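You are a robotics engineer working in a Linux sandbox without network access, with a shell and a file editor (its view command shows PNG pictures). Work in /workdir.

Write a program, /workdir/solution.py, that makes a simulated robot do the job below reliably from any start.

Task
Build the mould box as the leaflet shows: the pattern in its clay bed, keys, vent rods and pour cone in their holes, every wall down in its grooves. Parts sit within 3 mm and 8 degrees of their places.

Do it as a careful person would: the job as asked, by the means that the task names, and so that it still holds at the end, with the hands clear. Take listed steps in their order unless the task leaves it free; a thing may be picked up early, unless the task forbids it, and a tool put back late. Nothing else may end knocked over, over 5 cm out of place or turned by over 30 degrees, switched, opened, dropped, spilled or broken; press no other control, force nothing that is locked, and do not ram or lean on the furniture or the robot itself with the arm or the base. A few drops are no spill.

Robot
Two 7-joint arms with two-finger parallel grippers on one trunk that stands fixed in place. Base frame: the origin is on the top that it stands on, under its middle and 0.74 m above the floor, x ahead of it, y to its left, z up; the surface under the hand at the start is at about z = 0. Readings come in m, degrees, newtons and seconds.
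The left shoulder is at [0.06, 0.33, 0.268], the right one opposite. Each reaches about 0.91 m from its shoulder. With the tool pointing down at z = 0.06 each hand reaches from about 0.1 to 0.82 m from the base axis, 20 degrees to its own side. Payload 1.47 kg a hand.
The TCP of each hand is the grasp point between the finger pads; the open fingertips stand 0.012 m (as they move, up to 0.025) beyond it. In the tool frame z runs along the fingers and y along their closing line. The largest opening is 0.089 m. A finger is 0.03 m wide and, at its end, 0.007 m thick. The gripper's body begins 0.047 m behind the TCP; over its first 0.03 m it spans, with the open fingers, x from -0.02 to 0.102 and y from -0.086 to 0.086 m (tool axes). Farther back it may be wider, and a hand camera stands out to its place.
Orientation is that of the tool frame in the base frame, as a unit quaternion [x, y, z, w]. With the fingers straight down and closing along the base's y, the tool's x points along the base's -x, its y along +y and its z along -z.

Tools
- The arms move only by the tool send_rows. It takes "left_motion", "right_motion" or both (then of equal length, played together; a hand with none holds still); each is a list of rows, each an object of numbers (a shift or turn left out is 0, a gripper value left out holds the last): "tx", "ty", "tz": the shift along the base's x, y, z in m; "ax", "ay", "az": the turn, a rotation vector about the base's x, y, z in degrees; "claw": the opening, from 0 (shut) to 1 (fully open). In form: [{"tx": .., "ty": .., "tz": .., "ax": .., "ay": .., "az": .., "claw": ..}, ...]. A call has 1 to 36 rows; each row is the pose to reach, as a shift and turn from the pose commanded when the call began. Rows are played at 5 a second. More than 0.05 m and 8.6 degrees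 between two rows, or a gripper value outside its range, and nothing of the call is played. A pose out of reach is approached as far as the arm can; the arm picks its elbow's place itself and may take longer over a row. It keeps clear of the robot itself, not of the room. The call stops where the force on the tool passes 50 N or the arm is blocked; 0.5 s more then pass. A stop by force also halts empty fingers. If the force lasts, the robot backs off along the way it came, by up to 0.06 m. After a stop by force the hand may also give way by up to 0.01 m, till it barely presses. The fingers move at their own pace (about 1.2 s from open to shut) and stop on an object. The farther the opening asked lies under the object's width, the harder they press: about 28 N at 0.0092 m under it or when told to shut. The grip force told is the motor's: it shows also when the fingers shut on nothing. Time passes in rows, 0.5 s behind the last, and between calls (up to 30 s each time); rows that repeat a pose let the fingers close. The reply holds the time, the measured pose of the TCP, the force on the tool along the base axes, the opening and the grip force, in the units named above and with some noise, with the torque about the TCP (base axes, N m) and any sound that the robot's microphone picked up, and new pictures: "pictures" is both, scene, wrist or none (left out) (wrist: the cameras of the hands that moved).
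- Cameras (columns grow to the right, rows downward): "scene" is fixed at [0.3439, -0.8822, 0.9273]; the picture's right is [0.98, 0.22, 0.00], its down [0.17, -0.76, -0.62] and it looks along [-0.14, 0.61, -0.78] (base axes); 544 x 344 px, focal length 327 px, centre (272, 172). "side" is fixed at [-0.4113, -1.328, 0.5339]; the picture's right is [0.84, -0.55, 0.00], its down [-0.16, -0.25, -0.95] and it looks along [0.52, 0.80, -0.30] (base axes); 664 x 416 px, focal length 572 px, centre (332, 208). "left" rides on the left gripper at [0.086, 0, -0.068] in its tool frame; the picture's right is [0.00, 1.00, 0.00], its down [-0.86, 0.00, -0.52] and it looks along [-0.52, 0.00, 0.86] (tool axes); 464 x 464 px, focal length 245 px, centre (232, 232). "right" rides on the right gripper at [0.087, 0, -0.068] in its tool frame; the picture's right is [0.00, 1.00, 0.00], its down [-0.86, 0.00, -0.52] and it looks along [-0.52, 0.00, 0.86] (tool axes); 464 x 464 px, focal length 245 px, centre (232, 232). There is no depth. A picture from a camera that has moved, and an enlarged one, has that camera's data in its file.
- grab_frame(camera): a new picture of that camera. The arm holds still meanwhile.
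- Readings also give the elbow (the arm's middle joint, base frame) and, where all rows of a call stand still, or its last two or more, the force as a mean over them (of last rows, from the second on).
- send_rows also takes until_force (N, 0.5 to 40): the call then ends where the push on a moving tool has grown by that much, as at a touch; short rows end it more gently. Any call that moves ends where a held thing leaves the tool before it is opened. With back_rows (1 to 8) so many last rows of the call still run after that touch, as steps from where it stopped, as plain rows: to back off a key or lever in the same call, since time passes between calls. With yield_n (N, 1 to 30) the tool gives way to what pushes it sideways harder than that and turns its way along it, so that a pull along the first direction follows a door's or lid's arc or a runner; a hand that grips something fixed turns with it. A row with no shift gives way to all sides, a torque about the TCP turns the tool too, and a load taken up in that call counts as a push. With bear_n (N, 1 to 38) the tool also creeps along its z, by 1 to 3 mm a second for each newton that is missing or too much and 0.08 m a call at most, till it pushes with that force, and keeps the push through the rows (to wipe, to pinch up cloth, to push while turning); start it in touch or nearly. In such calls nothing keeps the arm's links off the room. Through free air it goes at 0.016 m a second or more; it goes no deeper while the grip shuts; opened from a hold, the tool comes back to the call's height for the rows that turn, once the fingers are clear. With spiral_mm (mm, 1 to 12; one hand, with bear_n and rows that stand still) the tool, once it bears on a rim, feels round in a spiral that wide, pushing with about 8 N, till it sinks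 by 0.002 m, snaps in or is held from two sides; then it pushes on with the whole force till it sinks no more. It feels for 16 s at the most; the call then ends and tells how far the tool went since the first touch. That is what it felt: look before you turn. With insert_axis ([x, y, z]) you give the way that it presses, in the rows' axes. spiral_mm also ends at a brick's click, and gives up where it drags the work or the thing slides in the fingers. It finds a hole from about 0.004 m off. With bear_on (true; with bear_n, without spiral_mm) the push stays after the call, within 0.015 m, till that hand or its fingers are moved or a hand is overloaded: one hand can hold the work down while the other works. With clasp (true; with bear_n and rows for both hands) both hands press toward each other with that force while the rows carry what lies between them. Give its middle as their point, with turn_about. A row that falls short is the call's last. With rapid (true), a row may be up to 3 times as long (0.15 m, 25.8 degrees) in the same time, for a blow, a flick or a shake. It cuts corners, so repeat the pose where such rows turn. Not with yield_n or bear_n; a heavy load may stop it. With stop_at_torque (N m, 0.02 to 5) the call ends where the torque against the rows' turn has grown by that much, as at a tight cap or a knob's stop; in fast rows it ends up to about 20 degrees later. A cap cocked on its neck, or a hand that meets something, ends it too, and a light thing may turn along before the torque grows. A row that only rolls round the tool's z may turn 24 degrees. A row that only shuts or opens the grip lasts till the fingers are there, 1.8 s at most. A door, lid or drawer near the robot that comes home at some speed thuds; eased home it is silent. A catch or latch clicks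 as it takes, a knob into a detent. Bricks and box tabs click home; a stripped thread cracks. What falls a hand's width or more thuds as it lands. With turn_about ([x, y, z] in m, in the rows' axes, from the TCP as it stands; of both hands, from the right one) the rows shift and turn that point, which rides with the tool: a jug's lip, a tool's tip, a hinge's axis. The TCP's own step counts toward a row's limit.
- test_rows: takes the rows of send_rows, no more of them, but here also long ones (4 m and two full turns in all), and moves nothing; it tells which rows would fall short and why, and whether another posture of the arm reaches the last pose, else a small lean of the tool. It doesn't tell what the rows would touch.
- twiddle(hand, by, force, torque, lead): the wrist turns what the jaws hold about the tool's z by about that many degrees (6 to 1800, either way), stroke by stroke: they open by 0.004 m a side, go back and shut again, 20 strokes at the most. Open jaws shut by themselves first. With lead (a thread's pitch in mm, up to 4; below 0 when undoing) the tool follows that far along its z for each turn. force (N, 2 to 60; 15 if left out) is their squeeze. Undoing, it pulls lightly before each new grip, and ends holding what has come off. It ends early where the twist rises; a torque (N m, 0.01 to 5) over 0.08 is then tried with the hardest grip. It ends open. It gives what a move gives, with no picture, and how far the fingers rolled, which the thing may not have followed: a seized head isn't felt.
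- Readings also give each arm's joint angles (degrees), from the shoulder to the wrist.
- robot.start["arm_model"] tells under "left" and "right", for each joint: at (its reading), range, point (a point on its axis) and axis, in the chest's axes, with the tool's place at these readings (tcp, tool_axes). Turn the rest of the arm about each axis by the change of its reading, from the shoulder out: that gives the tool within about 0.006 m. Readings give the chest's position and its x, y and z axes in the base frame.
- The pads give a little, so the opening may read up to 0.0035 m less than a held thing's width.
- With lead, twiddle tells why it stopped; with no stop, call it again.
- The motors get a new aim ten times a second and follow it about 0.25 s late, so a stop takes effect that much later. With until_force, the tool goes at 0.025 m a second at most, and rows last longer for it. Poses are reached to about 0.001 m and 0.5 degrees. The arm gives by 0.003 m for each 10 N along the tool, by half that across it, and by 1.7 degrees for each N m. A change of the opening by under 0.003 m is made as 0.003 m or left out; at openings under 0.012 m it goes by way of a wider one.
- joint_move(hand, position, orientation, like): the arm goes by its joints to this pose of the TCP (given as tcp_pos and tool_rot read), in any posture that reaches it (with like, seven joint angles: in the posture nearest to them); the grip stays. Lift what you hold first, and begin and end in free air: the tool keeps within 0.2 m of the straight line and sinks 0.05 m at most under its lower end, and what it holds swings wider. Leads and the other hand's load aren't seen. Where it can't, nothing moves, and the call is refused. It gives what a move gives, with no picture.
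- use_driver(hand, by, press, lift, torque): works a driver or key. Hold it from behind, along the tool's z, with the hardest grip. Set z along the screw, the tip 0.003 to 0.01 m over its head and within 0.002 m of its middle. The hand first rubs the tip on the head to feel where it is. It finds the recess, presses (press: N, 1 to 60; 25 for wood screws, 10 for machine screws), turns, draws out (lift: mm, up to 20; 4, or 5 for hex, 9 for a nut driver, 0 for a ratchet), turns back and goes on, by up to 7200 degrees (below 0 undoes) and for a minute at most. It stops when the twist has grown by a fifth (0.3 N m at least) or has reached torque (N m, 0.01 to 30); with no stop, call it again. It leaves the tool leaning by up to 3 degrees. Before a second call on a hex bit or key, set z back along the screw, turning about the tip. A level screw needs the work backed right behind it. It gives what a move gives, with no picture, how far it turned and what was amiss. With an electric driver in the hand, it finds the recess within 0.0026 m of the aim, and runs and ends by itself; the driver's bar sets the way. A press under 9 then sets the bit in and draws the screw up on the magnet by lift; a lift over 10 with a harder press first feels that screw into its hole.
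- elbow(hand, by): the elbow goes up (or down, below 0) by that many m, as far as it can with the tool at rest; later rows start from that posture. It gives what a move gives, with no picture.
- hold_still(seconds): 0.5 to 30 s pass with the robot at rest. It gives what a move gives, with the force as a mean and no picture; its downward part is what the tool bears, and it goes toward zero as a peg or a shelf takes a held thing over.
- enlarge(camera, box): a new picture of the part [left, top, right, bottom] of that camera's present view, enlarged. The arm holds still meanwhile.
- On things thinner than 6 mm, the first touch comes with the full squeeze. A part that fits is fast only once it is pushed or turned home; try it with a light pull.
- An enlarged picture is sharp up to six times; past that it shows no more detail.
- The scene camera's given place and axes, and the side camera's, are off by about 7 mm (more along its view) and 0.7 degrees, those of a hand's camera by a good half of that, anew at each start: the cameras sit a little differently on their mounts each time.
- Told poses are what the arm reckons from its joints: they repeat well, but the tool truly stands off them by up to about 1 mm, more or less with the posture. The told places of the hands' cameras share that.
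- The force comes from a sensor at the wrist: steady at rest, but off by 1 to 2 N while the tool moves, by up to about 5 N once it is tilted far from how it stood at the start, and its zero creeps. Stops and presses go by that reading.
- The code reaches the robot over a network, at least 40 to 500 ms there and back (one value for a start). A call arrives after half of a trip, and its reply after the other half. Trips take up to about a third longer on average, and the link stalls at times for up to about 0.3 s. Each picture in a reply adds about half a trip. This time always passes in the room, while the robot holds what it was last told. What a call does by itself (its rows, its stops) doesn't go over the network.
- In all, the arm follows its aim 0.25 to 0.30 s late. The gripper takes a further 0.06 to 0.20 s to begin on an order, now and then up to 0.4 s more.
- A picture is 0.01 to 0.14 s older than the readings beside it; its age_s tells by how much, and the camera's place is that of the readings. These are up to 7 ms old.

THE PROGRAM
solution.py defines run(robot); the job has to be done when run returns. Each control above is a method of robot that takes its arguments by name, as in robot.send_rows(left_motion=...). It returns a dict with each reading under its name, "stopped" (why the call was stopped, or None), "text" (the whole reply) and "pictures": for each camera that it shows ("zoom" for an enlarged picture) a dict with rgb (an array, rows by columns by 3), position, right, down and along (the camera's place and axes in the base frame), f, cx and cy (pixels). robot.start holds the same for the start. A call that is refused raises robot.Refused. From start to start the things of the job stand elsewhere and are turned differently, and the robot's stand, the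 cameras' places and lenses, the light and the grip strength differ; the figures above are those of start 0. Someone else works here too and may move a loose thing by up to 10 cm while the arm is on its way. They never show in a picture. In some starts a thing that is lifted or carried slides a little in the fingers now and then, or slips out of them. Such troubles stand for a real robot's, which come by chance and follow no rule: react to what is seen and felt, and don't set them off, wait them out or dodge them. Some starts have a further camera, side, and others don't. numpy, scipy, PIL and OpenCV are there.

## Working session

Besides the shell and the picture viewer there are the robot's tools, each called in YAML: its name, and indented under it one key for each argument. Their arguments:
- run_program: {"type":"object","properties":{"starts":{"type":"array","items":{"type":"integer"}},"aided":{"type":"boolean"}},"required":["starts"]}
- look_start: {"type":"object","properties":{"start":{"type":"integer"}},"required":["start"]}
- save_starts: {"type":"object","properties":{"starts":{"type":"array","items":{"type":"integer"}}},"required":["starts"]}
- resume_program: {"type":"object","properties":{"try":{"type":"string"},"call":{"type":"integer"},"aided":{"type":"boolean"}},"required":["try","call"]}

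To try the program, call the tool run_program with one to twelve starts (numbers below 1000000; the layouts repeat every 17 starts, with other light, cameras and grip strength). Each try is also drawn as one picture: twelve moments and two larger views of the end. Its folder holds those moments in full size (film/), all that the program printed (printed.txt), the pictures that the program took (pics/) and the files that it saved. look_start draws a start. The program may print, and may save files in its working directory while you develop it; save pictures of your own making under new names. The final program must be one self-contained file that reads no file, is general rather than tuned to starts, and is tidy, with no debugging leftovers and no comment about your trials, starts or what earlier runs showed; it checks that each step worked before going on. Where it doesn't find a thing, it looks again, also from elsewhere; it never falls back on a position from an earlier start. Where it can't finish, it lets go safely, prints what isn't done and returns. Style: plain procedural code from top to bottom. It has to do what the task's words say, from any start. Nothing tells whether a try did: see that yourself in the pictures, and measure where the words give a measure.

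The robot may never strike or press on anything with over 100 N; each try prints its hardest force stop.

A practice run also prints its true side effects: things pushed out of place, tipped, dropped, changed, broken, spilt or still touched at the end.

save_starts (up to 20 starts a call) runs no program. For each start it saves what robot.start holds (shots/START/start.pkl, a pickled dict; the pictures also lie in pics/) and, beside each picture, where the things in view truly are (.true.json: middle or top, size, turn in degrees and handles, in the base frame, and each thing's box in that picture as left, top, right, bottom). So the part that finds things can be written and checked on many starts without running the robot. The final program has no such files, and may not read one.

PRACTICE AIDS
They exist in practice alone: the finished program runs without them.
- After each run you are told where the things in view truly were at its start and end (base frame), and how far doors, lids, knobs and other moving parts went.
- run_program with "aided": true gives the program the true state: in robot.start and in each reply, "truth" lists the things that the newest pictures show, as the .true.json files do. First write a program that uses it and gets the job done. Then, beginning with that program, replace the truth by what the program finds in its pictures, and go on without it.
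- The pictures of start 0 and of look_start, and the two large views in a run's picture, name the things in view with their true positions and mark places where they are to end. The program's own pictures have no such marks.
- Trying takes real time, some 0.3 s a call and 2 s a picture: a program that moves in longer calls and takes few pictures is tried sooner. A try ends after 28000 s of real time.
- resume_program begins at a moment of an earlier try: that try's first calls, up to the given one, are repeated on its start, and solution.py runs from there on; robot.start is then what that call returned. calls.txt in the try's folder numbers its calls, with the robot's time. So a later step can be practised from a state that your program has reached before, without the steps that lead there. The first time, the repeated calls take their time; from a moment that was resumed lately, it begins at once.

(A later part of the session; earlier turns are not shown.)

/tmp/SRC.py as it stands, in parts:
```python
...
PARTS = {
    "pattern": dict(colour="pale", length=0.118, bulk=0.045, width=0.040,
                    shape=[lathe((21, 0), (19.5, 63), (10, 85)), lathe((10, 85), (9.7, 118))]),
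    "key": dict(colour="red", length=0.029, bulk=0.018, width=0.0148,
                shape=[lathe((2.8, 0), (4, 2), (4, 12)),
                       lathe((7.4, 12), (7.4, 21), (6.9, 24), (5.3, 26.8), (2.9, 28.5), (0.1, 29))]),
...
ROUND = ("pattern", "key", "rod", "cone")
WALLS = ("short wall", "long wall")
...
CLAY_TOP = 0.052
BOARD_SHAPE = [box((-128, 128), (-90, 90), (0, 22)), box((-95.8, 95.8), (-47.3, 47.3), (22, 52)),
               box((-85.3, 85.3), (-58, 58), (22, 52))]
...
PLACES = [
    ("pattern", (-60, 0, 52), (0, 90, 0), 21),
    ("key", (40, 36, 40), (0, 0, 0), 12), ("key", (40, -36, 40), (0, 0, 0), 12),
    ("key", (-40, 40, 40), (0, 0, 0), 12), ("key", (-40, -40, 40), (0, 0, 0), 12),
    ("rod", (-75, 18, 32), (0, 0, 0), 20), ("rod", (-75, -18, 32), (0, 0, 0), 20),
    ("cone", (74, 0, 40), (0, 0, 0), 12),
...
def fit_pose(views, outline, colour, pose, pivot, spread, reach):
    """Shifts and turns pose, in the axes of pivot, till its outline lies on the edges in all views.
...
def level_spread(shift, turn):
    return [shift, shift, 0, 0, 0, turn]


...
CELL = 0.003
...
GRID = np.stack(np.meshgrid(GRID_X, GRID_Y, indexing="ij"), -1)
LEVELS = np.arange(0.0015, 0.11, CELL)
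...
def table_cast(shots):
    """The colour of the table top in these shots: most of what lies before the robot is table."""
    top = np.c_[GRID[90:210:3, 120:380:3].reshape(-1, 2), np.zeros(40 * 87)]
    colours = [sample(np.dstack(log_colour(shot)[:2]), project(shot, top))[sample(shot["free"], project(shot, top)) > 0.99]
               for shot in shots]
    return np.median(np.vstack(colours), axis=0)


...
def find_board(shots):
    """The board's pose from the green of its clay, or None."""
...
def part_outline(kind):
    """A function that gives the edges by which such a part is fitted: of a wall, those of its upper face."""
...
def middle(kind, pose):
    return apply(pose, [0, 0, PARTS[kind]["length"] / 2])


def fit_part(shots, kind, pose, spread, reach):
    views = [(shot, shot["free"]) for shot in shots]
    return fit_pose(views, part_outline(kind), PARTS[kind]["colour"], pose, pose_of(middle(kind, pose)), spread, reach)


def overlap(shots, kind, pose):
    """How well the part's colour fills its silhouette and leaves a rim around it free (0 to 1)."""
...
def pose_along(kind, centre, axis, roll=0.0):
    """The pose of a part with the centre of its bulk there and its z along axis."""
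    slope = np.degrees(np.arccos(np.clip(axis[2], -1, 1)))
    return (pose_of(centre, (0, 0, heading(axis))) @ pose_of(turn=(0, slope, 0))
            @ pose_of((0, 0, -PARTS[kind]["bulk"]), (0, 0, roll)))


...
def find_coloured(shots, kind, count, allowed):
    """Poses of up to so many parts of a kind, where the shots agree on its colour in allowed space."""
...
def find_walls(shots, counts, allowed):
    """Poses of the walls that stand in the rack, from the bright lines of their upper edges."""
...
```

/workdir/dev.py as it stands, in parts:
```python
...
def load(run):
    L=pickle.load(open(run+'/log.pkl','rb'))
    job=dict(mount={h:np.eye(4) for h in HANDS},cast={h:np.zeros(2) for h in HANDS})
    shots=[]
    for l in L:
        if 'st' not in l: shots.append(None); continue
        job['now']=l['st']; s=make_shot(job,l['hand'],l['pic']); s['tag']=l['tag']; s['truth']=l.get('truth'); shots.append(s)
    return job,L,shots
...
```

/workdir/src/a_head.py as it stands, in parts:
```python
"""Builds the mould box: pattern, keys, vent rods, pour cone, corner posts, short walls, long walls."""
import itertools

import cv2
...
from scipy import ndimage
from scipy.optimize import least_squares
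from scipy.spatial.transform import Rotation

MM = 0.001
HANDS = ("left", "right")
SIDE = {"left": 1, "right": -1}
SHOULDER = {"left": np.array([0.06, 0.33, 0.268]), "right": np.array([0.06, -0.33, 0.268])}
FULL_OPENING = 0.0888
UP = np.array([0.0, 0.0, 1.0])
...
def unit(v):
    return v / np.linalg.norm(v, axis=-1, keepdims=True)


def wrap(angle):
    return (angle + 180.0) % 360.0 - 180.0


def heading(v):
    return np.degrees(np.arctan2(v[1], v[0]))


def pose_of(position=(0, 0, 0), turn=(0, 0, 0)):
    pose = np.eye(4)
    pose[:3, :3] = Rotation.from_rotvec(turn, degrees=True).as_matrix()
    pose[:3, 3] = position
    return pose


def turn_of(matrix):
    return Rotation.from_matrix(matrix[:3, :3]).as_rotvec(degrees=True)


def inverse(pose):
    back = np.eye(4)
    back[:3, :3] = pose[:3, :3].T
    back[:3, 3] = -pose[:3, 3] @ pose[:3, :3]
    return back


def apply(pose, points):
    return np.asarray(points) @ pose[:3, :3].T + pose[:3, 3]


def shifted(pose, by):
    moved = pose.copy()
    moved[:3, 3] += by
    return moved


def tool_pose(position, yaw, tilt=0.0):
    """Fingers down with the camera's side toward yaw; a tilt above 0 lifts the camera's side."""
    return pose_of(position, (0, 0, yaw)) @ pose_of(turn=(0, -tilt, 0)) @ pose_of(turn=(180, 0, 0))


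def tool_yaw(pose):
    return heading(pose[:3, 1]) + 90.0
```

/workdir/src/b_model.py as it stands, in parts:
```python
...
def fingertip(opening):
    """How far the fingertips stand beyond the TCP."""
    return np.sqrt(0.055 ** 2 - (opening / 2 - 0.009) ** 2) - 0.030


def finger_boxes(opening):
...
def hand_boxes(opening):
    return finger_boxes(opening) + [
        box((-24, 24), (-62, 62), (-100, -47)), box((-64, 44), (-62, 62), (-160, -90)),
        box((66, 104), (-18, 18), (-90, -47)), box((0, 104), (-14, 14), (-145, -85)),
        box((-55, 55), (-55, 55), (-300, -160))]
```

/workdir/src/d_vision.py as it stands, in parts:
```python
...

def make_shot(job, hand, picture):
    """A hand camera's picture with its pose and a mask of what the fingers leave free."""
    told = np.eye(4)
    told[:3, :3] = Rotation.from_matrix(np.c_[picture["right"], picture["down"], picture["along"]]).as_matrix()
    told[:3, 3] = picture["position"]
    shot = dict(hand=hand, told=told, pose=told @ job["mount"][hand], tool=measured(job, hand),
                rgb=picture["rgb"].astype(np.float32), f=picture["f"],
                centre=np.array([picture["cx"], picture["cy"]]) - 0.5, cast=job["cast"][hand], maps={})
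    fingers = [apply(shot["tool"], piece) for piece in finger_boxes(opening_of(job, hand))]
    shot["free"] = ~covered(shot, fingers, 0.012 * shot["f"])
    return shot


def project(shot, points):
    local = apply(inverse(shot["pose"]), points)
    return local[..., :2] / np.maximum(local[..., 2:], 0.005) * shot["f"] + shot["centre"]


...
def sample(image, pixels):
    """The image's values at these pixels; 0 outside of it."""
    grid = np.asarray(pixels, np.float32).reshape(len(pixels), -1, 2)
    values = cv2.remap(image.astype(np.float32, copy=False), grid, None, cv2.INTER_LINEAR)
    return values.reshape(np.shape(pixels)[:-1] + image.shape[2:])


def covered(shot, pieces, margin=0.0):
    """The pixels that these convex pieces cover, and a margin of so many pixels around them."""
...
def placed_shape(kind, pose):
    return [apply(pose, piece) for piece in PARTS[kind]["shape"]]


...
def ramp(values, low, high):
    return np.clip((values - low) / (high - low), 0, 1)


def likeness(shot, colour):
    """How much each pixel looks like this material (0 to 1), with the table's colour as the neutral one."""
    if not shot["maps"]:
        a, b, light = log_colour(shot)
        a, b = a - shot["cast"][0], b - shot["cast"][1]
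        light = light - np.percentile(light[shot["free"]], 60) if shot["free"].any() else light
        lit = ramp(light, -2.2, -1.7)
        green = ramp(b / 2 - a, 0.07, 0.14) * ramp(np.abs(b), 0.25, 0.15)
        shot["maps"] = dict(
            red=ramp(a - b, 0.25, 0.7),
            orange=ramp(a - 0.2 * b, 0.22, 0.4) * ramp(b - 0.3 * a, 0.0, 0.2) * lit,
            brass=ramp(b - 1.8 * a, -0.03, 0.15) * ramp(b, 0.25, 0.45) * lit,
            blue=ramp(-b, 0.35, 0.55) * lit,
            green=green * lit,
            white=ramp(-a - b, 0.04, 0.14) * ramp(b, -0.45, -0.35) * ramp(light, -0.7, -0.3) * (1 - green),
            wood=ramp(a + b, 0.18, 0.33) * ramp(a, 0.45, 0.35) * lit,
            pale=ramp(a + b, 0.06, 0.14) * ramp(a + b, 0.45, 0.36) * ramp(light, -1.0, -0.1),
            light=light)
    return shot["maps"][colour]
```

View /workdir/view/s.png

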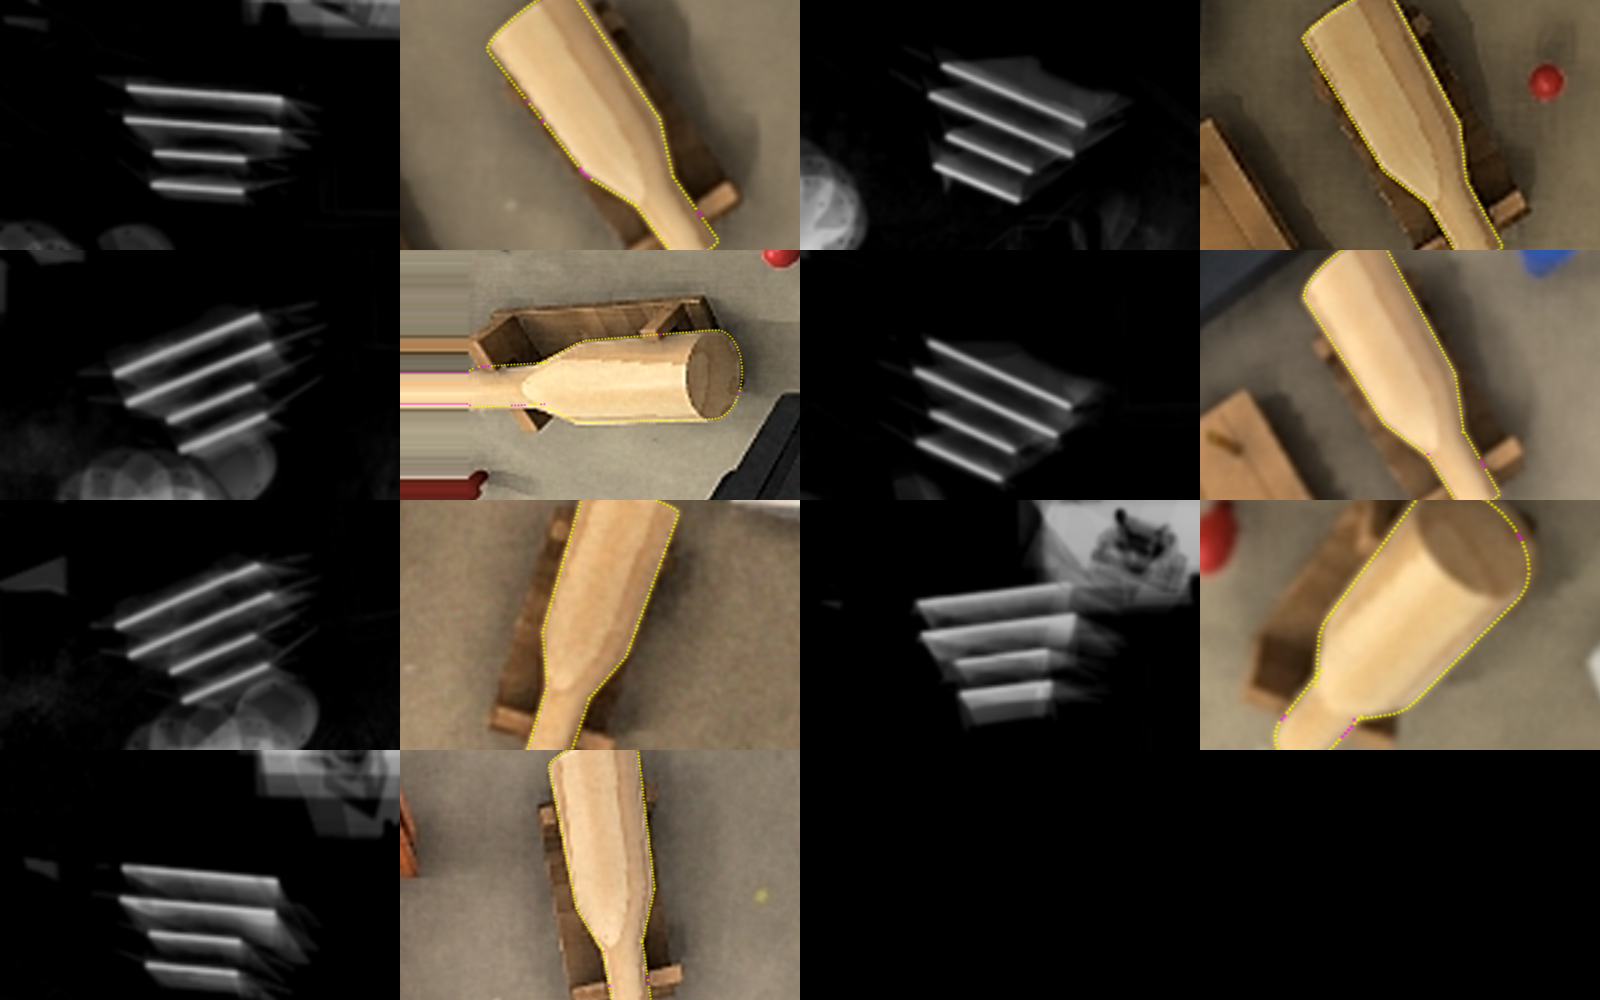

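```bash
cd /workdir
cat > src/c_motion.py <<'EOF'


# ---------------------------------------------------------------- moving the arms

TRAVEL_HEIGHT = 0.22


class Trouble(Exception):
    """A step did not work."""


def note(job, reply):
    job["now"].update({name: value for name, value in reply.items() if name.startswith(HANDS)})
    return reply


def measured(job, hand):
    pose = pose_of(job["now"][hand + "_tcp_pos"])
    pose[:3, :3] = Rotation.from_quat(job["now"][hand + "_tool_rot"]).as_matrix()
    return pose


def opening_of(job, hand):
    return job["now"][hand + "_gripper_width"]


def rows_for(start, poses, opening=None):
    claw = {} if opening is None else {"claw": float(np.clip(opening / FULL_OPENING, 0, 1))}
    steps = [np.r_[pose[:3, 3] - start[:3, 3], turn_of(pose @ inverse(start))].tolist() for pose in poses]
    return [dict(zip(("tx", "ty", "tz", "ax", "ay", "az"), step), **claw) for step in steps]


def straight(start, goal, step=0.04):
    shift, turn = goal[:3, 3] - start[:3, 3], turn_of(goal @ inverse(start))
    count = int(max(np.linalg.norm(shift) / step, np.linalg.norm(turn) / 7.5)) + 1
    return [pose_of(start[:3, 3] + shift * part, turn * part) @ shifted(start, -start[:3, 3])
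            for part in np.arange(1, count + 1) / count]


def send(job, hand, poses, opening=None, **options):
    """Moves the tool through these poses in one call; returns why it stopped, or None."""
    rows = rows_for(measured(job, hand), poses, opening)
    return note(job, job["robot"].send_rows(**{hand + "_motion": rows}, **options))["stopped"]


def follow(job, hand, poses, opening=None):
    """Moves the tool through these poses in free air and checks that it got there."""
    for part in np.array_split(np.arange(len(poses)), len(poses) // 30 + 1):
        goal = poses[part[-1]]
        stopped = send(job, hand, straight(measured(job, hand), poses[part[0]]) + [poses[i] for i in part[1:]], opening)
        miss = inverse(goal) @ measured(job, hand)
        if stopped or np.linalg.norm(miss[:3, 3]) > 0.008 or np.linalg.norm(turn_of(miss)) > 4:
            raise Trouble(f"the {hand} arm did not get where it should ({stopped or 'it fell short'})")


def move(job, hand, goal, opening=None, step=0.04):
    follow(job, hand, straight(measured(job, hand), goal, step), opening)


def feel(job, hand, goal, force, step=0.005):
    """Moves slowly toward goal; returns whether the tool met that force on the way."""
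    start = measured(job, hand)
    step = max(step, np.linalg.norm(goal[:3, 3] - start[:3, 3]) / 34)
    return bool(send(job, hand, straight(start, goal, step), until_force=force))


def set_opening(job, hand, opening):
    send(job, hand, [measured(job, hand)] * 3, opening)


def around_base(hand, pose):
    """A pose as seen from the arm's base: radius, bearing, height, the hand's turn from the bearing, its tilt."""
    offset = pose[:3, 3] - SHOULDER[hand]
    yaw = tool_yaw(pose)
    upright = pose_of(turn=(0, 0, -yaw)) @ pose
    return np.array([np.hypot(*offset[:2]), heading(offset), pose[2, 3], wrap(yaw - heading(offset)),
                     np.degrees(np.arctan2(upright[0, 2], -upright[2, 2]))])


def from_base(hand, radius, bearing, height, turn, tilt):
    position = apply(pose_of((*SHOULDER[hand][:2], height), (0, 0, bearing)), [radius, 0, 0])
    return tool_pose(position, bearing + turn, tilt)


def sweep(hand, first, last):
    """Poses from one place round the arm's base to another; the wrist never winds past its seam."""
    change = last - first
    length = np.linalg.norm([change[0], change[2], np.radians(change[1]) * max(first[0], last[0])])
    count = int(max(length / 0.045, np.hypot(change[1] + change[3], change[4]) / 8)) + 1
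    return [from_base(hand, *(first + change * part)) for part in np.arange(1, count + 1) / count]


def route(hand, start, goal, wrist=None):
    """Poses up from start, across at travel height and down to goal. wrist is the last joint's angle at start."""
    ends = [around_base(hand, start), around_base(hand, goal)]
    if wrist is not None:
        ends[0][3] = SIDE[hand] * wrist + wrap(ends[0][3] - SIDE[hand] * wrist)
    tops = [np.r_[max(end[0], 0.2), end[1], max(end[2], TRAVEL_HEIGHT), end[3:]] for end in ends]
    stops = [ends[0], tops[0], tops[1], ends[1]]
    if np.linalg.norm(goal[:3, 3] - start[:3, 3]) < 0.02 and np.abs(ends[1] - ends[0])[3:].max() < 15:
        stops = ends
    poses = [pose for first, last in zip(stops, stops[1:]) if np.abs(last - first).max() > 0.002
             for pose in sweep(hand, first, last)]
    return poses[:-1] + [goal]


def route_from_here(job, hand, goal):
    return route(hand, measured(job, hand), goal, job["now"][hand + "_joint angles"][6])


def in_reach(job, hand, poses, opening=None):
    """Asks the robot whether the arm can follow these poses from where it is."""
    chosen = [poses[i] for i in np.unique(np.linspace(0, len(poses) - 1, 36).round().astype(int))]
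    try:
        reply = job["robot"].test_rows(**{hand + "_motion": rows_for(measured(job, hand), chosen, opening)})
    except job["robot"].Refused as why:
        print('   test refused', why)  #dev
        return False
    if "fall short" in reply["text"]: print('   test', hand, len(chosen), around_base(hand, poses[-1]).round(2), reply["text"][:230].replace('\n', ' '))  #dev
    return "fall short" not in reply["text"]


def station(hand, bearing, radius=0.37, height=0.38, turn=-90, tilt=15):
    """A high pose from which a hand looks at the table; bearing and turn count toward the arm's own side."""
    return from_base(hand, radius, bearing * SIDE[hand], height, turn * SIDE[hand], tilt)


def park(job, hand):
    rest = station(hand, 70, 0.33, 0.36, tilt=0)
    if np.linalg.norm(measured(job, hand)[:3, 3] - rest[:3, 3]) > 0.02:
        follow(job, hand, route_from_here(job, hand, rest))


def other(hand):
    return HANDS[1 - HANDS.index(hand)]


def travel(job, hand, goal, opening=None):
    """Takes the hand to goal over the top of everything, with the other arm out of the way."""
    park(job, other(hand))
    follow(job, hand, route_from_here(job, hand, goal), opening)
EOF
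python3 - <<'EOF'
s=open('/workdir/src/d_vision.py').read()
a=s.index('def make_shot'); b=s.index('def project')
s=s[:a]+'''def told_pose(picture):
    pose = pose_of(picture["position"])
    pose[:3, :3] = Rotation.from_matrix(np.c_[picture["right"], picture["down"], picture["along"]]).as_matrix()
    return pose


def make_shot(job, hand, picture):
    """A hand camera's picture with its pose and a mask of what the fingers leave free."""
    told = told_pose(picture)
    shot = dict(hand=hand, told=told, pose=told @ job["mount"][hand], tool=told @ job["bracket"][hand],
                rgb=picture["rgb"].astype(np.float32), f=picture["f"],
                centre=np.array([picture["cx"], picture["cy"]]) - 0.5, cast=job["cast"][hand], maps={})
    fingers = [apply(shot["tool"], piece) for piece in finger_boxes(opening_of(job, hand))]
    shot["free"] = ~covered(shot, fingers, 0.012 * shot["f"])
    return shot


def look(job, hand):
    return make_shot(job, hand, job["robot"].grab_frame(camera=hand)["pictures"][hand])


def look_closer(job, shot, points):
    """An enlarged picture of the part of a shot in which these points lie; the hand has not moved since."""
    pixels, full = project(shot, points), len(shot["rgb"])
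    size = int(np.clip(np.ptp(pixels, axis=0).max() + 30, full / 4, full))
    left, top = np.clip((pixels.min(0) + pixels.max(0) - size) / 2, 0, full - size).astype(int).tolist()
    reply = job["robot"].enlarge(camera=shot["hand"], box=[left, top, left + size, top + size])
    return make_shot(job, shot["hand"], reply["pictures"]["zoom"])


'''+s[b:]
s=s.replace('''        shot["maps"] = dict(''','''        maps = dict(''').replace('''            light=light)
''','''            light=light)
        shot["maps"] = {name: np.float16(values) for name, values in maps.items()}
''').replace('return shot["maps"][colour]','return np.float32(shot["maps"][colour])')
open('/workdir/src/d_vision.py','w').write(s)
s=open('/workdir/src/a_head.py').read()
s=s.replace("import itertools\n","import functools\nimport itertools\n").replace("from scipy.optimize import least_squares\n","from scipy.spatial import ConvexHull\n")
open('/workdir/src/a_head.py','w').write(s)
s=open('/workdir/dev.py').read()
s=s.replace("    shots=[]\n    for l in L:","    st=L[0]['start']; job['now']=st; job['bracket']={h:inverse(told_pose(st['pictures'][h]))@measured(job,h) for h in HANDS}\n    shots=[]\n    for l in L:")
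open('/workdir/dev.py','w').write(s)
EOF
cat > src/g_plan.py <<'EOF'


# ---------------------------------------------------------------- choosing grips

# Where the pads take a part: how high on it, and how far from the fingertips (mm); the play beside each pad (mm).
GRIPS = {"pattern": (49, 2.5, 7), "key": (19, 4, 6), "rod": (49, 11, 6), "cone": (53, 8, 6), "post": (77, 11, 6),
         "short wall": (61, 11, 5), "long wall": (61, 11, 5)}


def surface_points(pieces):
    points = []
    for piece in pieces:
        axes = [np.linspace(low, high, int((high - low) / CELL) + 2) for low, high in zip(piece.min(0), piece.max(0))]
        lattice = np.stack(np.meshgrid(*axes), -1).reshape(-1, 3)
        planes = ConvexHull(piece).equations
        height = (lattice @ planes[:, :3].T + planes[:, 3]).max(1)
        points += [piece, lattice[(height < 1e-6) & (height > -0.7 * CELL)]]
    return np.vstack(points)


@functools.lru_cache(None)
def surface_of(kind):
    return surface_points(BOARD_SHAPE if kind == "board" else PARTS[kind]["shape"])


def fixture_points(heights):
    """Points on the fixtures of a height map, and on the robot's own bases and mast."""
    for middle_of_base, radius, height in [(SHOULDER[hand][:2], 0.064, 0.012) for hand in HANDS] + [((0, 0), 0.05, 0.3)]:
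        heights = np.maximum(heights, height * (np.linalg.norm(GRID - middle_of_base, axis=2) < radius))
    points = [np.c_[GRID[heights > 0], heights[heights > 0]]]
    for level in np.arange(0.006, 0.3, 0.012):
        rim = (heights > level) & ~ndimage.binary_erosion(heights > level)
        points.append(np.c_[GRID[rim], np.full(rim.sum(), level)])
    return np.vstack(points)


def seat_of(job, place):
    return job["board"] @ place["pose"]


def standing_things(job):
    """Kind and pose of each part that lies about or is built in."""
    return ([(thing["kind"], thing["pose"]) for thing in job["things"]]
            + [(place["kind"], seat_of(job, place)) for place in job["places"] if place["filled"]])


def obstacles_near(job, point, but=None):
    """Points on what stands near a point, except the part with the pose but: those of the board, and the rest."""
    rest = [apply(pose, surface_of(kind)) for kind, pose in standing_things(job) if pose is not but]
    groups = apply(job["board"], surface_of("board")), np.vstack(rest + [job["fixtures"]])
    return [points[np.linalg.norm(points - point, axis=1) < 0.33] for points in groups]


def clearance(points, pose, boxes, enough=0.012):
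    """The distance from the boxes of a hand in this pose to the nearest point, up to enough."""
    local = apply(inverse(pose), points)
    corners = np.vstack(boxes)
    local = local[((local > corners.min(0) - enough) & (local < corners.max(0) + enough)).all(1)]
    gaps = [np.maximum(np.maximum(piece.min(0) - local, local - piece.max(0)), 0) for piece in boxes]
    return min(np.sqrt((gap ** 2).sum(1).min(initial=enough ** 2)) for gap in gaps)


def crowding(obstacles, pose, openings):
    """The cost of a hand's nearness to things; infinite where it would touch them or the table."""
    boxes = [piece for opening in openings for piece in hand_boxes(opening)]
    if apply(pose, np.vstack(boxes))[:, 2].min() < 0.0005:
        return np.inf
    board, rest = (clearance(points, pose, boxes) for points in obstacles)
    if min(board, rest) < 0.0005:
        return np.inf
    return 4 * (1 - rest / 0.012) ** 3 + (1 - board / 0.012) ** 3


def strain(hand, pose):
    """The cost of a pose for an arm; infinite where it can hardly be reached."""
    radius, bearing, _, turn, tilt = around_base(hand, pose)
    wrist = np.hypot(*(pose[:3, 3] - 0.24 * pose[:3, 2] - SHOULDER[hand])[:2])
    outward = pose[:2, 2] @ [np.cos(np.radians(bearing)), np.sin(np.radians(bearing))]
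    if not 0.155 < wrist < 0.74 or abs(turn) > 150 or abs(bearing) > 125 or pose[2, 2] > -0.25 or outward > 0.75:
        return np.inf
    return (3 * ramp(wrist, 0.23, 0.155) ** 2 + 3 * ramp(wrist, 0.6, 0.74) ** 2 + 3 * ramp(abs(turn), 80, 150) ** 3
            + abs(turn) / 300 + abs(tilt) / 15)


def is_upright(pose):
    return pose[2, 2] > 0.999


def alike_poses(kind, pose):
    """The poses that such a part can't be told apart in."""
    if kind in ROUND and is_upright(pose):
        poses = [pose @ pose_of(turn=(0, 0, turn)) for turn in range(0, 360, 15)]
    elif kind in ROUND:
        level = pose_along(kind, apply(pose, [0, 0, PARTS[kind]["bulk"]]), pose[:3, 2])
        poses = [level, level @ pose_of(turn=(0, 0, 180))]
    else:
        poses = [pose] + [pose @ pose_of(turn=(0, 0, 180))] * (kind in WALLS)
    if kind not in ("pattern", "key", "cone") and not is_upright(pose):
        axis = unit(np.array([1, kind == "post", 0], float))
        poses += [alike @ pose_of((0, 0, PARTS[kind]["length"]), 180 * axis) for alike in poses]
    return poses


def grips_for(kind):
    """Tool poses in a part's frame in which the hand may hold it, each with its cost."""
    height, depth, _ = np.array(GRIPS[kind]) * MM
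    tip = fingertip(PARTS[kind]["width"])
    grips = []
    for tilt in (90, -90) if kind == "pattern" else (0, 20, -20, 35, -35):
        sideways = -0.009 * np.sign(tilt) * (kind == "key")
        for side in (0, 90, 180, 270) if kind == "post" else (0,):
            for along in (0, 0.026, -0.026) if kind in WALLS else (0,):
                grip = tool_pose((along, 0, height), side, tilt) @ pose_of((-sideways, 0, depth - tip))
                grips.append((grip, 20 * abs(along)))
    return grips


def openings_for(kind):
    return PARTS[kind]["width"], PARTS[kind]["width"] + 2 * GRIPS[kind][2] * MM


def release_gap(job, place, tool, opening):
    """How far above its seat a part has to be let go so that the fingertips stay over the clay."""
    fingers = [apply(inverse(job["board"]) @ tool, piece) for piece in finger_boxes(opening)]
    return max(0.0, CLAY_TOP + 0.001 - np.vstack(fingers)[:, 2].min())


def hover_over(kind, pose, tool):
    """The pose over a grip from which the hand looks at the part and comes down."""
    top = np.vstack(placed_shape(kind, pose))[:, 2].max()
    tips = apply(tool, np.vstack(finger_boxes(PARTS[kind]["width"])))[:, 2].min()
    return shifted(tool, UP * (top + 0.035 - tips))


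def hover_over_seat(place, tool):
    return shifted(tool, UP * (place["depth"] + 0.02))


def plans_for(job, thing):
    """Ways to take a part to an open place, the cheapest first; the robot has not been asked about them yet."""
    kind = thing["kind"]
    openings = openings_for(kind)
    around = obstacles_near(job, thing["pose"][:3, 3], thing["pose"])
    around_board = obstacles_near(job, job["board"][:3, 3], thing["pose"])
    queue = []
    for hand, (grip, cost) in itertools.product(HANDS, grips_for(kind)):
        picks = [dict(pose=pose, pick=pose @ grip) for pose in alike_poses(kind, thing["pose"])]
        puts = [dict(place=place, seat=inverse(job["board"]) @ seat, put=seat @ grip) for place in job["places"]
                if place["kind"] == kind and not place["filled"] for seat in alike_poses(kind, seat_of(job, place))]
        picks = [dict(end, cost=strain(hand, end["pick"])) for end in picks]
        puts = [dict(end, cost=strain(hand, end["put"]) + (0 if kind not in ROUND else 0.3 * abs(
            (job["board"][:3, 1] @ end["put"][:3, 1])) * (kind == "key"))) for end in puts]
        cost += 0.4 * (hand != job["working"])
        queue += [(cost + pick["cost"] + put["cost"], hand, grip, pick, put) for pick in picks for put in puts]
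    queue = sorted((entry for entry in queue if entry[0] < np.inf), key=lambda entry: entry[0])
    ready = []
    for cost, hand, grip, pick, put in queue + [(np.inf, None, None, None, None)]:
        while ready and ready[0]["cost"] <= cost:
            yield ready.pop(0)
        if hand is None:
            break
        if "crowding" not in pick:
            pick["crowding"] = crowding(around, pick["pick"], openings[1:])
        if "crowding" not in put and pick["crowding"] < np.inf:
            put["gap"] = release_gap(job, put["place"], put["put"], openings[0])
            put["crowding"] = np.inf if put["gap"] > 0.4 * put["place"]["depth"] else crowding(
                around_board, shifted(put["put"], UP * put["gap"]), [openings[0], openings[0] + 0.006])
        total = cost + pick["crowding"] + put.get("crowding", np.inf)
        if total < np.inf:
            ready.append(dict(hand=hand, held=inverse(grip), pick=pick, put=put, cost=total + 300 * put["gap"]))
            ready.sort(key=lambda plan: plan["cost"])


def choose_plan(job, thing):
    """The cheapest way to take a part to an open place that the arm can follow, or None."""
    kind, asked = thing["kind"], 0
    for plan in plans_for(job, thing):
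        hand, pick, put = plan["hand"], plan["pick"], plan["put"]
        if pick.get("reach") is False or put.get("reach") is False:
            continue
        asked += 1
        if asked > 40:
            break
        park(job, other(hand))
        over_part, over_seat = hover_over(kind, pick["pose"], pick["pick"]), hover_over_seat(put["place"], put["put"])
        fetch = route_from_here(job, hand, over_part) + straight(over_part, pick["pick"], 0.02)
        if "reach" not in pick:
            pick["reach"] = in_reach(job, hand, fetch, openings_for(kind)[1])
        if pick["reach"]:
            bring = route(hand, over_part, over_seat) + straight(over_seat, put["put"], 0.02)
            put["reach"] = in_reach(job, hand, fetch + [over_part] + bring, openings_for(kind)[1])
            if put["reach"]:
                return plan
    return None
EOF
cat > src/h_job.py <<'EOF'


# ---------------------------------------------------------------- looking the table over

STATIONS = [(70, 0.37), (30, 0.37), (-10, 0.37), (-45, 0.37), (-72, 0.37), (-35, 0.55), (5, 0.53)]


def begin(robot):
    job = dict(robot=robot, now={}, mount={hand: np.eye(4) for hand in HANDS}, cast={hand: np.zeros(2) for hand in HANDS},
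               board=None, things=[], working=None, holding=None)
    note(job, robot.start)
    job["bracket"] = {hand: inverse(told_pose(robot.start["pictures"][hand])) @ measured(job, hand) for hand in HANDS}
    job["places"] = [dict(kind=kind, pose=pose_of(np.array(foot) * MM, turn), depth=depth * MM, filled=False)
                     for kind, foot, turn, depth in PLACES]
    return job


def look_from_stations(job, hand):
    shots = []
    for bearing, radius in STATIONS:
        travel(job, hand, station(hand, bearing, radius), FULL_OPENING)
        shots.append(look(job, hand))
    return shots


def look_pose(hand, point, turn, height):
    """The hand over a point with the fingers down and turned so, and the point well in its camera's view."""
    pose = tool_pose((*point[:2], height), heading(point - SHOULDER[hand]) + turn)
    return shifted(pose, -0.04 * pose[:3, 0])


def open_count(job, kind):
    return sum(place["kind"] == kind and not place["filled"] for place in job["places"])


def find_loose(job, shots, kind, allowed):
    if kind in WALLS:
        return []
    return [dict(kind=kind, pose=pose) for pose, _ in find_coloured(shots, kind, open_count(job, kind), allowed)]


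def first_survey(job):
    for hand in sorted(HANDS, key=lambda hand: -SIDE[hand] * measured(job, hand)[1, 3]):
        park(job, hand)
    shots = []
    for hand in HANDS:
        own = look_from_stations(job, hand)
        job["cast"][hand][:] = table_cast(own)
        shots += own
        job["board"] = find_board(own) if job["board"] is None else job["board"]
        if job["board"] is None:
            raise Trouble("the board is not to be seen")
        close = []
        for turn in (-110, 0, 110):
            travel(job, hand, look_pose(hand, job["board"][:3, 3], turn * SIDE[hand], 0.2))
            close.append(look(job, hand))
        score = calibrate(job, hand, close)
        print('calibrated', hand, round(score, 2), (job["mount"][hand][:3, 3] / MM).round(1), turn_of(job["mount"][hand]).round(2))  #dev
        if score < 0.6:
            raise Trouble("the board does not look as expected")
        for shot in own:
            shot["pose"] = shot["told"] @ job["mount"][hand]
        shots += close
        job["working"] = hand
    heights = find_fixtures(shots, job["board"])
    job["fixtures"] = fixture_points(heights)
    job["allowed"] = (heights < 0.03)[..., None] & (LEVELS > 0)
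    job["things"] = [thing for kind in PARTS for thing in find_loose(job, shots, kind, job["allowed"])]
    job["things"] += [dict(kind=kind, pose=pose) for kind, pose, _ in find_walls(shots, {kind: 2 for kind in WALLS}, job["allowed"])]


# ---------------------------------------------------------------- picking a part up

def with_grooves(shot, pose):
    """A post's pose, turned so that its grooves lie where the picture shows notches in its end."""
    end = 0.088 if apply(inverse(pose), shot["pose"][:3, 3])[2] > 0.044 else 0.0

    def tone(points):
        return np.log(sample(shot["rgb"], project(shot, apply(turned, [(x * MM, y * MM, end) for x, y in points]))) + 8)

    notches = []
    for turn in (0, 90, 180, 270):
        turned = pose @ pose_of(turn=(0, 0, turn))
        face = np.median(tone([(0, 0), (3, 0), (9, 8), (9, -8), (3, 5), (3, -5)]), axis=0)
        notches.append(np.linalg.norm(tone(itertools.product((8, 9.5, 11), (-1.8, 0, 1.8))) - face, axis=1).mean())
    pairs = np.minimum(notches, np.roll(notches, -1))
    print('   notches', np.round(notches, 2))  #dev
    return pose @ pose_of(turn=(0, 0, 90 * pairs.argmax()))


def check_thing(job, hand, thing):
    """Looks at a part from where the hand is and corrects its pose; returns whether it is there."""
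    kind, shot = thing["kind"], look(job, hand)
    pose = thing["pose"].copy()
    if kind == "pattern":
        pose = pose_along(kind, np.r_[apply(pose, [0, 0, PARTS[kind]["bulk"]])[:2], 0.028], unit(pose[:3, 2] * (1, 1, 0)))
    if kind == "rod":
        pose[2, 3] = 0.006
    turning = 0 if kind in ROUND and is_upright(pose) else 10
    pose, score = fit_part([shot], kind, pose, level_spread(0.006, turning), 0.006)
    fill = overlap([shot], kind, pose)
    DEV('check', shot=shot, kind=kind, before=thing["pose"], pose=pose, score=score, fill=fill)  #dev
    if score < 0.5:
        return False
    thing["pose"] = with_grooves(shot, pose) if kind == "post" else pose
    return True


def nearest_alike(kind, pose, like):
    """Of the poses that a part can't be told apart in, the one nearest to like."""
    if kind in ROUND and is_upright(pose):
        return shifted(like, pose[:3, 3] - like[:3, 3])
    return min(alike_poses(kind, pose), key=lambda alike: np.linalg.norm(turn_of(inverse(like) @ alike)))


def approach(job, thing):
    """Brings a hand over a part, sees it there, and returns the plan for it."""
    kind, plan = thing["kind"], None
    for _ in range(4):
        plan = plan or choose_plan(job, thing)
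        if plan is None:
            raise Trouble(f"no way to grip the {kind}")
        hand, planned = plan["hand"], plan["pick"]["pose"]
        DEV('plan', kind=kind, plan=plan)  #dev
        travel(job, hand, hover_over(kind, planned, plan["pick"]["pick"]), openings_for(kind)[1])
        job["working"] = hand
        if not check_thing(job, hand, thing):
            raise Trouble(f"the {kind} is not where it was")
        pose = nearest_alike(kind, thing["pose"], planned)
        change = inverse(planned) @ pose
        if np.linalg.norm(change[:3, 3]) < 0.003 and np.linalg.norm(turn_of(change)) < 5:
            plan["pick"].update(pose=pose, pick=pose @ inverse(plan["held"]))
            return plan
        plan = None
    raise Trouble(f"the {kind} does not keep still")


def is_holding(job, hand, kind):
    return abs(opening_of(job, hand) - PARTS[kind]["width"] + 0.0005) < 0.003


def pick_up(job, thing, plan):
    hand, kind, pick = plan["hand"], thing["kind"], plan["pick"]["pick"]
    over = hover_over(kind, plan["pick"]["pose"], pick)
    move(job, hand, shifted(over, -0.025 * UP))
    if feel(job, hand, pick, 5):
        move(job, hand, over)
        raise Trouble(f"the fingers met something beside the {kind}")
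    change = inverse(measured(job, hand)) @ pick
    plan["held"] = pose_of(change[:3, 3] * (1, 0, 1), turn_of(change) * (0, 1, 0)) @ plan["held"]
    set_opening(job, hand, 0.0)
    DEV('gripped', hand=hand, change=change)  #dev
    if not is_holding(job, hand, kind):
        set_opening(job, hand, openings_for(kind)[1])
        move(job, hand, over)
        raise Trouble(f"the fingers missed the {kind}")
    job["things"] = [another for another in job["things"] if another is not thing]
    start = measured(job, hand)
    follow(job, hand, straight(start, shifted(start, 0.03 * UP), 0.01))


# ---------------------------------------------------------------- putting a part in its place

def check_board(job, shot, hidden=()):
    """Corrects the board's pose from a shot, leaving out what the parts hide."""
    pieces = [piece for kind, pose in standing_things(job) + list(hidden) for piece in placed_shape(kind, pose)]
    usable = shot["free"] & ~covered(shot, pieces, 1.5)
    pose, score = fit_pose([(shot, usable)], clay_edges, "green", job["board"], job["board"], level_spread(0.002, 1), 0.003)
    DEV('board', shot=shot, before=job["board"], pose=pose, score=score, usable=usable)  #dev
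    if score < 0.5:
        raise Trouble("the board is not where it was")
    job["board"] = pose


def check_held(job, shot, kind, held):
    """The pose of the held part in the tool's frame, as an enlarged picture shows it."""
    close = look_closer(job, shot, np.vstack(placed_shape(kind, shot["tool"] @ held)))
    tool = close["tool"]
    pivot = tool @ pose_of((0, 0, fingertip(PARTS[kind]["width"]) - GRIPS[kind][1] * MM))
    pose, score = fit_pose([(close, np.ones_like(close["free"]))], part_outline(kind), PARTS[kind]["colour"], tool @ held,
                           pivot, [0.001, 0.0003, 0.0005, 0.3, 1.0, 0.3], 0.004)
    DEV('held', shot=close, kind=kind, before=tool @ held, pose=pose, score=score, pivot=pivot)  #dev
    return held


def put_in(job, kind, plan):
    hand, place = plan["hand"], plan["put"]["place"]
    travel(job, hand, hover_over_seat(place, plan["put"]["put"]))
    if not is_holding(job, hand, kind):
        raise Trouble(f"the {kind} slipped out of the fingers")
    shot = look(job, hand)
    check_board(job, shot, [(kind, shot["tool"] @ plan["held"])])
    held = check_held(job, shot, kind, plan["held"])
    home = job["board"] @ plan["put"]["seat"] @ inverse(held)
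    gap = release_gap(job, place, home, PARTS[kind]["width"])
    move(job, hand, shifted(home, UP * (place["depth"] + 0.004)))
    goal = shifted(home, UP * (gap or -0.015))
    met = feel(job, hand, goal, 8)
    short = measured(job, hand)[2, 3] - home[2, 3] - gap
    DEV('put', hand=hand, kind=kind, home=home, met=met, short=short)  #dev
    set_opening(job, hand, PARTS[kind]["width"] + 0.006)
    start = measured(job, hand)
    move(job, hand, shifted(start, UP * 0.06))
    place["filled"] = True
    DEV('after', shot=look(job, hand), kind=kind, seat=seat_of(job, place))  #dev


def run(robot):
    job = begin(robot)
    DEV('begin', job=job)  #dev
    first_survey(job)
    DEV('survey')  #dev
    for kind in PARTS:
        for thing in [thing for thing in job["things"] if thing["kind"] == kind]:
            try:
                plan = approach(job, thing)
                pick_up(job, thing, plan)
                put_in(job, kind, plan)
            except Trouble as trouble:
                print(trouble)
                DEV('trouble')  #dev
    for hand in HANDS:
        park(job, hand)
EOF
cat > src/x_dev.py <<'EOF'


import pickle, time
_LOG = []
_J = {}
_NAME = {'small bottle pattern': 'pattern', 'mould key': 'key', 'vent rod': 'rod', 'pour cone': 'cone', 'corner post': 'post', 'short box wall': 'short wall', 'long box wall': 'long wall'}
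def _pack(s):
    d = {k: v for k, v in s.items() if k not in ('maps', 'rgb', 'free')}
    d['jpg'] = cv2.imencode('.jpg', s['rgb'].astype(np.uint8), [cv2.IMWRITE_JPEG_QUALITY, 97, cv2.IMWRITE_JPEG_SAMPLING_FACTOR, cv2.IMWRITE_JPEG_SAMPLING_FACTOR_444])[1]
    d['freep'] = np.packbits(s['free']); return d
def _d(a, b, frame=None):
    R = np.eye(3) if frame is None else frame[:3, :3]
    o = b[:3, 3] if frame is None else frame[:3, 3]
    m = a @ inverse(b)
    return f"{((apply(m, o) - o) @ R / MM).round(1).tolist()} {(turn_of(m) @ R).round(1).tolist()}"
def _true(kind, pose):
    ts = [t for t in _J.get('truth') or [] if _NAME.get(t['name']) == kind]
    if not ts: return ''
    c = middle(kind, pose); t = min(ts, key=lambda t: np.linalg.norm(t['centre'] - c))
    return f"true-est {((t['centre'] - c) / MM).round(1).tolist()} tilt {t['tilt']}"
class _Spy:
    def __init__(s, robot): s.r = robot; s.Refused = robot.Refused; s.start = robot.start; _J['n'] = 0; _J['truth'] = robot.start.get('truth')
    def __getattr__(s, name):
        def call(**kw):
            _J['n'] += 1
            r = getattr(s.r, name)(**kw)
            if r.get('truth') and r.get('pictures'): _J['truth'] = r['truth']
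            if 't' in r: _J['t'] = r['t']
            if name != 'test_rows' and any(w in r['text'] for w in ('sound', 'thud', 'heard', 'click', 'left the', 'leaves')): print('   !!', _J['n'], name, r['stopped'], [l for l in r['text'].split('\n') if any(w in l for w in ('sound', 'thud', 'heard', 'click'))])
            elif r.get('stopped') and 'as was asked' not in r['stopped']: print('   !!', _J['n'], name, r['stopped'])
            return r
        return call
def DEV(tag, **kw):
    if tag == 'begin': _J['job'] = kw['job']; return
    job = _J['job']; head = f"[{_J['n']} t{_J.get('t', 0):.0f}] {tag}"
    k = kw.get('kind')
    if tag == 'survey':
        print(head, len(job['things']), 'cpu', round(time.process_time()))
        for t in job['things']:
            if not is_upright(t['pose']) and t['kind'] != 'pattern': print('   not upright', t['kind'], t['pose'][:3, 3].round(3), t['pose'][:3, 2].round(2))
        kw = dict(things=[dict(t) for t in job['things']], board=job['board'], fixtures=job['fixtures'].astype(np.float16))
    elif tag == 'plan':
        p = kw['plan']; print(head, k, p['hand'], 'cost %.1f' % p['cost'], around_base(p['hand'], p['pick']['pick']).round(2).tolist(), '->', around_base(p['hand'], p['put']['put']).round(2).tolist()); kw = {}
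    elif tag == 'check': print(head, _d(kw['pose'], kw['before']), 'q %.2f %.2f' % (kw['score'], kw['fill']), _true(k, kw['pose']))
    elif tag == 'gripped': print(head, opening_of(job, kw['hand']), job['now'][kw['hand'] + '_gripper_force'], _d(kw['change'], np.eye(4)))
    elif tag == 'board': print(head, _d(kw['pose'], kw['before']), 'q %.2f' % kw['score']); kw['usable'] = np.packbits(kw['usable'])
    elif tag == 'held': print(head, _d(kw['pose'], kw['before'], kw['pivot']), 'q %.2f' % kw['score'], _true(k, kw['before']))
    elif tag == 'put': print(head, kw['met'], 'short %.1f' % (kw['short'] / MM), _d(measured(job, kw['hand']), kw['home']), job['now'][kw['hand'] + '_ft_force'])
    elif tag == 'after': print(head, _true(k, kw['seat']))
    else: print(head, {a: (np.round(b, 4).tolist() if isinstance(b, (float, np.ndarray)) and np.size(b) < 9 else b) for a, b in kw.items() if isinstance(b, (str, int, float, bool)) or (isinstance(b, np.ndarray) and b.size < 9)})
    for a, b in list(kw.items()):
        if a == 'shot': kw[a] = _pack(b)
        if a == 'shots': kw[a] = [_pack(s) for s in b]
    _LOG.append(dict(kw, tag=tag, n=_J['n'], truth=_J['truth'], now=dict(job['now'])))
_look0 = look_from_stations
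def look_from_stations(job, hand, *a):
    shots = _look0(job, hand, *a); _J.setdefault('st', []).extend(shots); return shots
_cal0 = calibrate
def calibrate(job, hand, shots):
    _J.setdefault('st', []).extend(shots); return _cal0(job, hand, shots)
_fix0 = find_fixtures
def find_fixtures(shots, board):
    _J.pop('st', None); DEV('stations', shots=shots, board=board); return _fix0(shots, board)
_run0 = run
def run(robot):
    try: _run0(_Spy(robot))
    finally:
        print('calls', _J['n'], 't', _J.get('t'), 'cpu', round(time.process_time()))
        pickle.dump(_LOG, open('log.pkl', 'wb'))
EOF
cat > build.py <<'EOF'
import glob,sys
src=''.join(open(f).read() for f in sorted(glob.glob('/workdir/src/[a-w]_*.py')))
if 'dev' in sys.argv[1:]:
    src+=open('/workdir/src/x_dev.py').read()
    for f in sys.argv[2:]: src+='\n'+open(f).read()
else: src=''.join(l for l in src.splitlines(True) if not l.rstrip().endswith('#dev'))
compile(src,'solution.py','exec'); open('/workdir/solution.py','w').write(src); print(len(src.splitlines()),'lines')
EOF
python3 build.py dev; df -h /workdir | tail -1; du -sh runs
```

```text
1243 lines
/dev/vda        252G  1.7G   80G   3% /
280M	runs
```

run_program:
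  starts: [9]
  aided: true

```text
start 9: the program ran to its end; ended at 556 s after 339 calls; force stops 0; side effects: mb wall2 is still touched; picture: runs/010_start9/film.png
truly, at the start (base frame, m): moulding board middle [0.352, -0.061, 0.026], turned -87.0 degrees; small bottle pattern middle [0.457, -0.282, 0.028], turned -157.0 degrees; mould key middle [0.285, 0.128, 0.015], turned -44.0 degrees; mould key middle [0.229, -0.186, 0.015], turned -13.0 degrees; mould key middle [0.126, -0.209, 0.015], turned 140.0 degrees; mould key middle [0.172, -0.185, 0.015], turned -98.0 degrees; vent rod middle [0.328, -0.292, 0.036], turned -89.0 degrees; vent rod middle [0.329, -0.337, 0.036], turned -89.0 degrees; pour cone middle [0.383, -0.254, 0.029], turned -169.0 degrees; corner post middle [0.358, 0.12, 0.044], turned 145.0 degrees; corner post middle [0.496, 0.04, 0.044], turned -85.0 degrees; corner post middle [0.59, 0.254, 0.044], turned 44.0 degrees; corner post middle [0.609, 0.173, 0.044], turned 19.0 degrees; short box wall middle [0.317, 0.216, 0.042], turned -58.0 degrees; short box wall middle [0.349, 0.236, 0.042], turned -58.0 degrees; long box wall middle [0.381, 0.257, 0.042], turned -58.0 degrees
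truly, at the end (base frame, m): moulding board middle [0.352, -0.061, 0.026], turned -87.0 degrees; small bottle pattern middle [0.352, -0.059, 0.051], turned -177.0 degrees; mould key middle [0.318, -0.102, 0.055], turned -176.0 degrees; mould key middle [0.391, -0.098, 0.055], turned -55.0 degrees; mould key middle [0.311, -0.023, 0.055], turned 83.0 degrees; mould key middle [0.389, -0.019, 0.055], turned -6.0 degrees; vent rod middle [0.33, 0.013, 0.068], turned -86.0 degrees; vent rod middle [0.366, 0.015, 0.068], turned -101.0 degrees; pour cone middle [0.356, -0.135, 0.069], turned -152.0 degrees; corner post middle [0.42, -0.157, 0.054], turned 93.0 degrees; corner post middle [0.409, 0.045, 0.055], turned -177.0 degrees; corner post middle [0.285, 0.039, 0.055], turned -87.0 degrees; corner post middle [0.296, -0.164, 0.054], turned 3.0 degrees; short box wall middle [0.358, -0.16, 0.06], turned 3.0 degrees; short box wall middle [0.347, 0.042, 0.06], turned 3.0 degrees; long box wall middle [0.173, 0.64, 0.322], turned -20.0 degrees
1.2] q 0.89 0.80 true-est [-0.5, 0.5, 0.0] tilt 0
   notches [2.26 2.44 0.07 0.02]
[271 t439] gripped 0.026 20.8 [-0.6, -0.3, -0.3] [-0.1, -0.4, -0.0]
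[274 t446] board [0.2, -0.4, 0.0] [0.0, 0.0, -0.0] q 0.80
[275 t446] held [0.2, 0.3, 0.9] [-0.1, -0.2, 0.1] q 0.93 true-est [-0.4, -0.5, -0.3] tilt 0
[277 t451] put True short 4.2 [0.0, -0.6, 4.2] [-0.1, -0.2, 0.1] [-0.5, 0.5, 0.2]
[280 t454] after true-est [-0.0, 0.1, 4.0] tilt 0
[282 t454] plan short wall left cost 0.5 [0.3, -17.96, 0.08, -39.71, 0.0] -> [0.41, -45.38, 0.1, 48.47, 0.0]
[284 t459] check [-0.8, 0.3, 0.0] [0.0, 0.0, -0.0] q 0.99 0.93 true-est [0.7, -0.6, 0.0] tilt 0
[287 t465] gripped 0.006 20.5 [0.4, -0.3, -0.3] [0.4, -0.1, 0.3]
[290 t470] board [-0.5, 0.7, 0.0] [0.0, 0.0, -0.0] q 0.94
[291 t470] held [-0.3, 0.2, 0.1] [0.0, 0.8, 0.2] q 0.83 true-est [-0.3, -0.5, 0.6] tilt 0
[293 t476] put True short 1.6 [0.0, 0.1, 1.6] [-0.2, -0.3, 0.1] [-0.2, 0.4, -0.9]
[296 t479] after true-est [0.5, 0.0, 2.0] tilt 0
[298 t479] plan short wall left cost 2.6 [0.3, -26.67, 0.08, -30.93, 0.0] -> [0.59, -56.51, 0.1, 59.56, 0.0]
[300 t484] check [-0.3, 0.2, 0.0] [0.0, 0.0, -0.0] q 1.00 0.90 true-est [0.6, -0.3, 0.0] tilt 0
[303 t490] gripped 0.006 19.9 [-0.5, -0.1, -0.5] [0.1, 0.1, -0.1]
[306 t496] board [0.4, 0.0, 0.0] [0.0, 0.0, -0.0] q 0.90
[307 t496] held [-0.1, 0.2, 0.1] [0.0, 0.1, 0.2] q 0.71 true-est [-0.8, -0.4, 0.5] tilt 0
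[309 t503] put True short 2.0 [0.7, -0.2, 2.0] [-0.2, -0.3, 0.2] [-0.2, 0.2, 0.0]
[312 t506] after true-est [0.4, -0.3, 2.0] tilt 0
[314 t506] plan long wall left cost 0.3 [0.36, -8.53, 0.08, -49.12, 0.0] -> [0.46, -59.63, 0.1, -27.35, 0.0]
[316 t511] check [-0.5, 0.1, 0.0] [0.0, 0.0, -0.1] q 1.00 0.97 true-est [-31.8, -20.1, 0.0] tilt 0
[319 t517] gripped 0.006 20.3 [0.5, -0.4, 0.4] [-0.1, 0.1, 0.3]
[322 t523] board [-0.1, 2.4, 0.0] [0.0, 0.0, -0.1] q 0.73
[323 t523] held [-0.3, 0.3, -0.1] [0.1, 0.1, 0.1] q 0.84 true-est [90.0, 320.5, -106.7] tilt 0
[325 t528] put True short 34.6 [0.4, -1.3, 34.6] [-0.1, -0.2, 0.1] [-0.5, -0.9, 0.6]
[328 t531] after true-est [90.8, 317.6, -16.0] tilt 0
[330 t531] plan long wall left cost 0.3 [0.33, -12.85, 0.08, -44.88, -0.0] -> [0.52, -47.34, 0.1, -39.71, 0.0]
[332 t537] check [-0.9, -0.0, 0.0] [0.0, 0.0, 0.1] q 1.00 0.97 true-est [0.4, 0.3, 0.0] tilt 0
[335 t544] gripped 0.006 20.7 [1.1, 1.1, -0.4] [-0.2, -0.3, 0.2]
[338 t549] board [1.1, 0.7, 0.0] [0.0, 0.0, 0.6] q 0.35
the board is not where it was
[338 t549] trouble {}
calls 339 t 555.8 cpu 31
```

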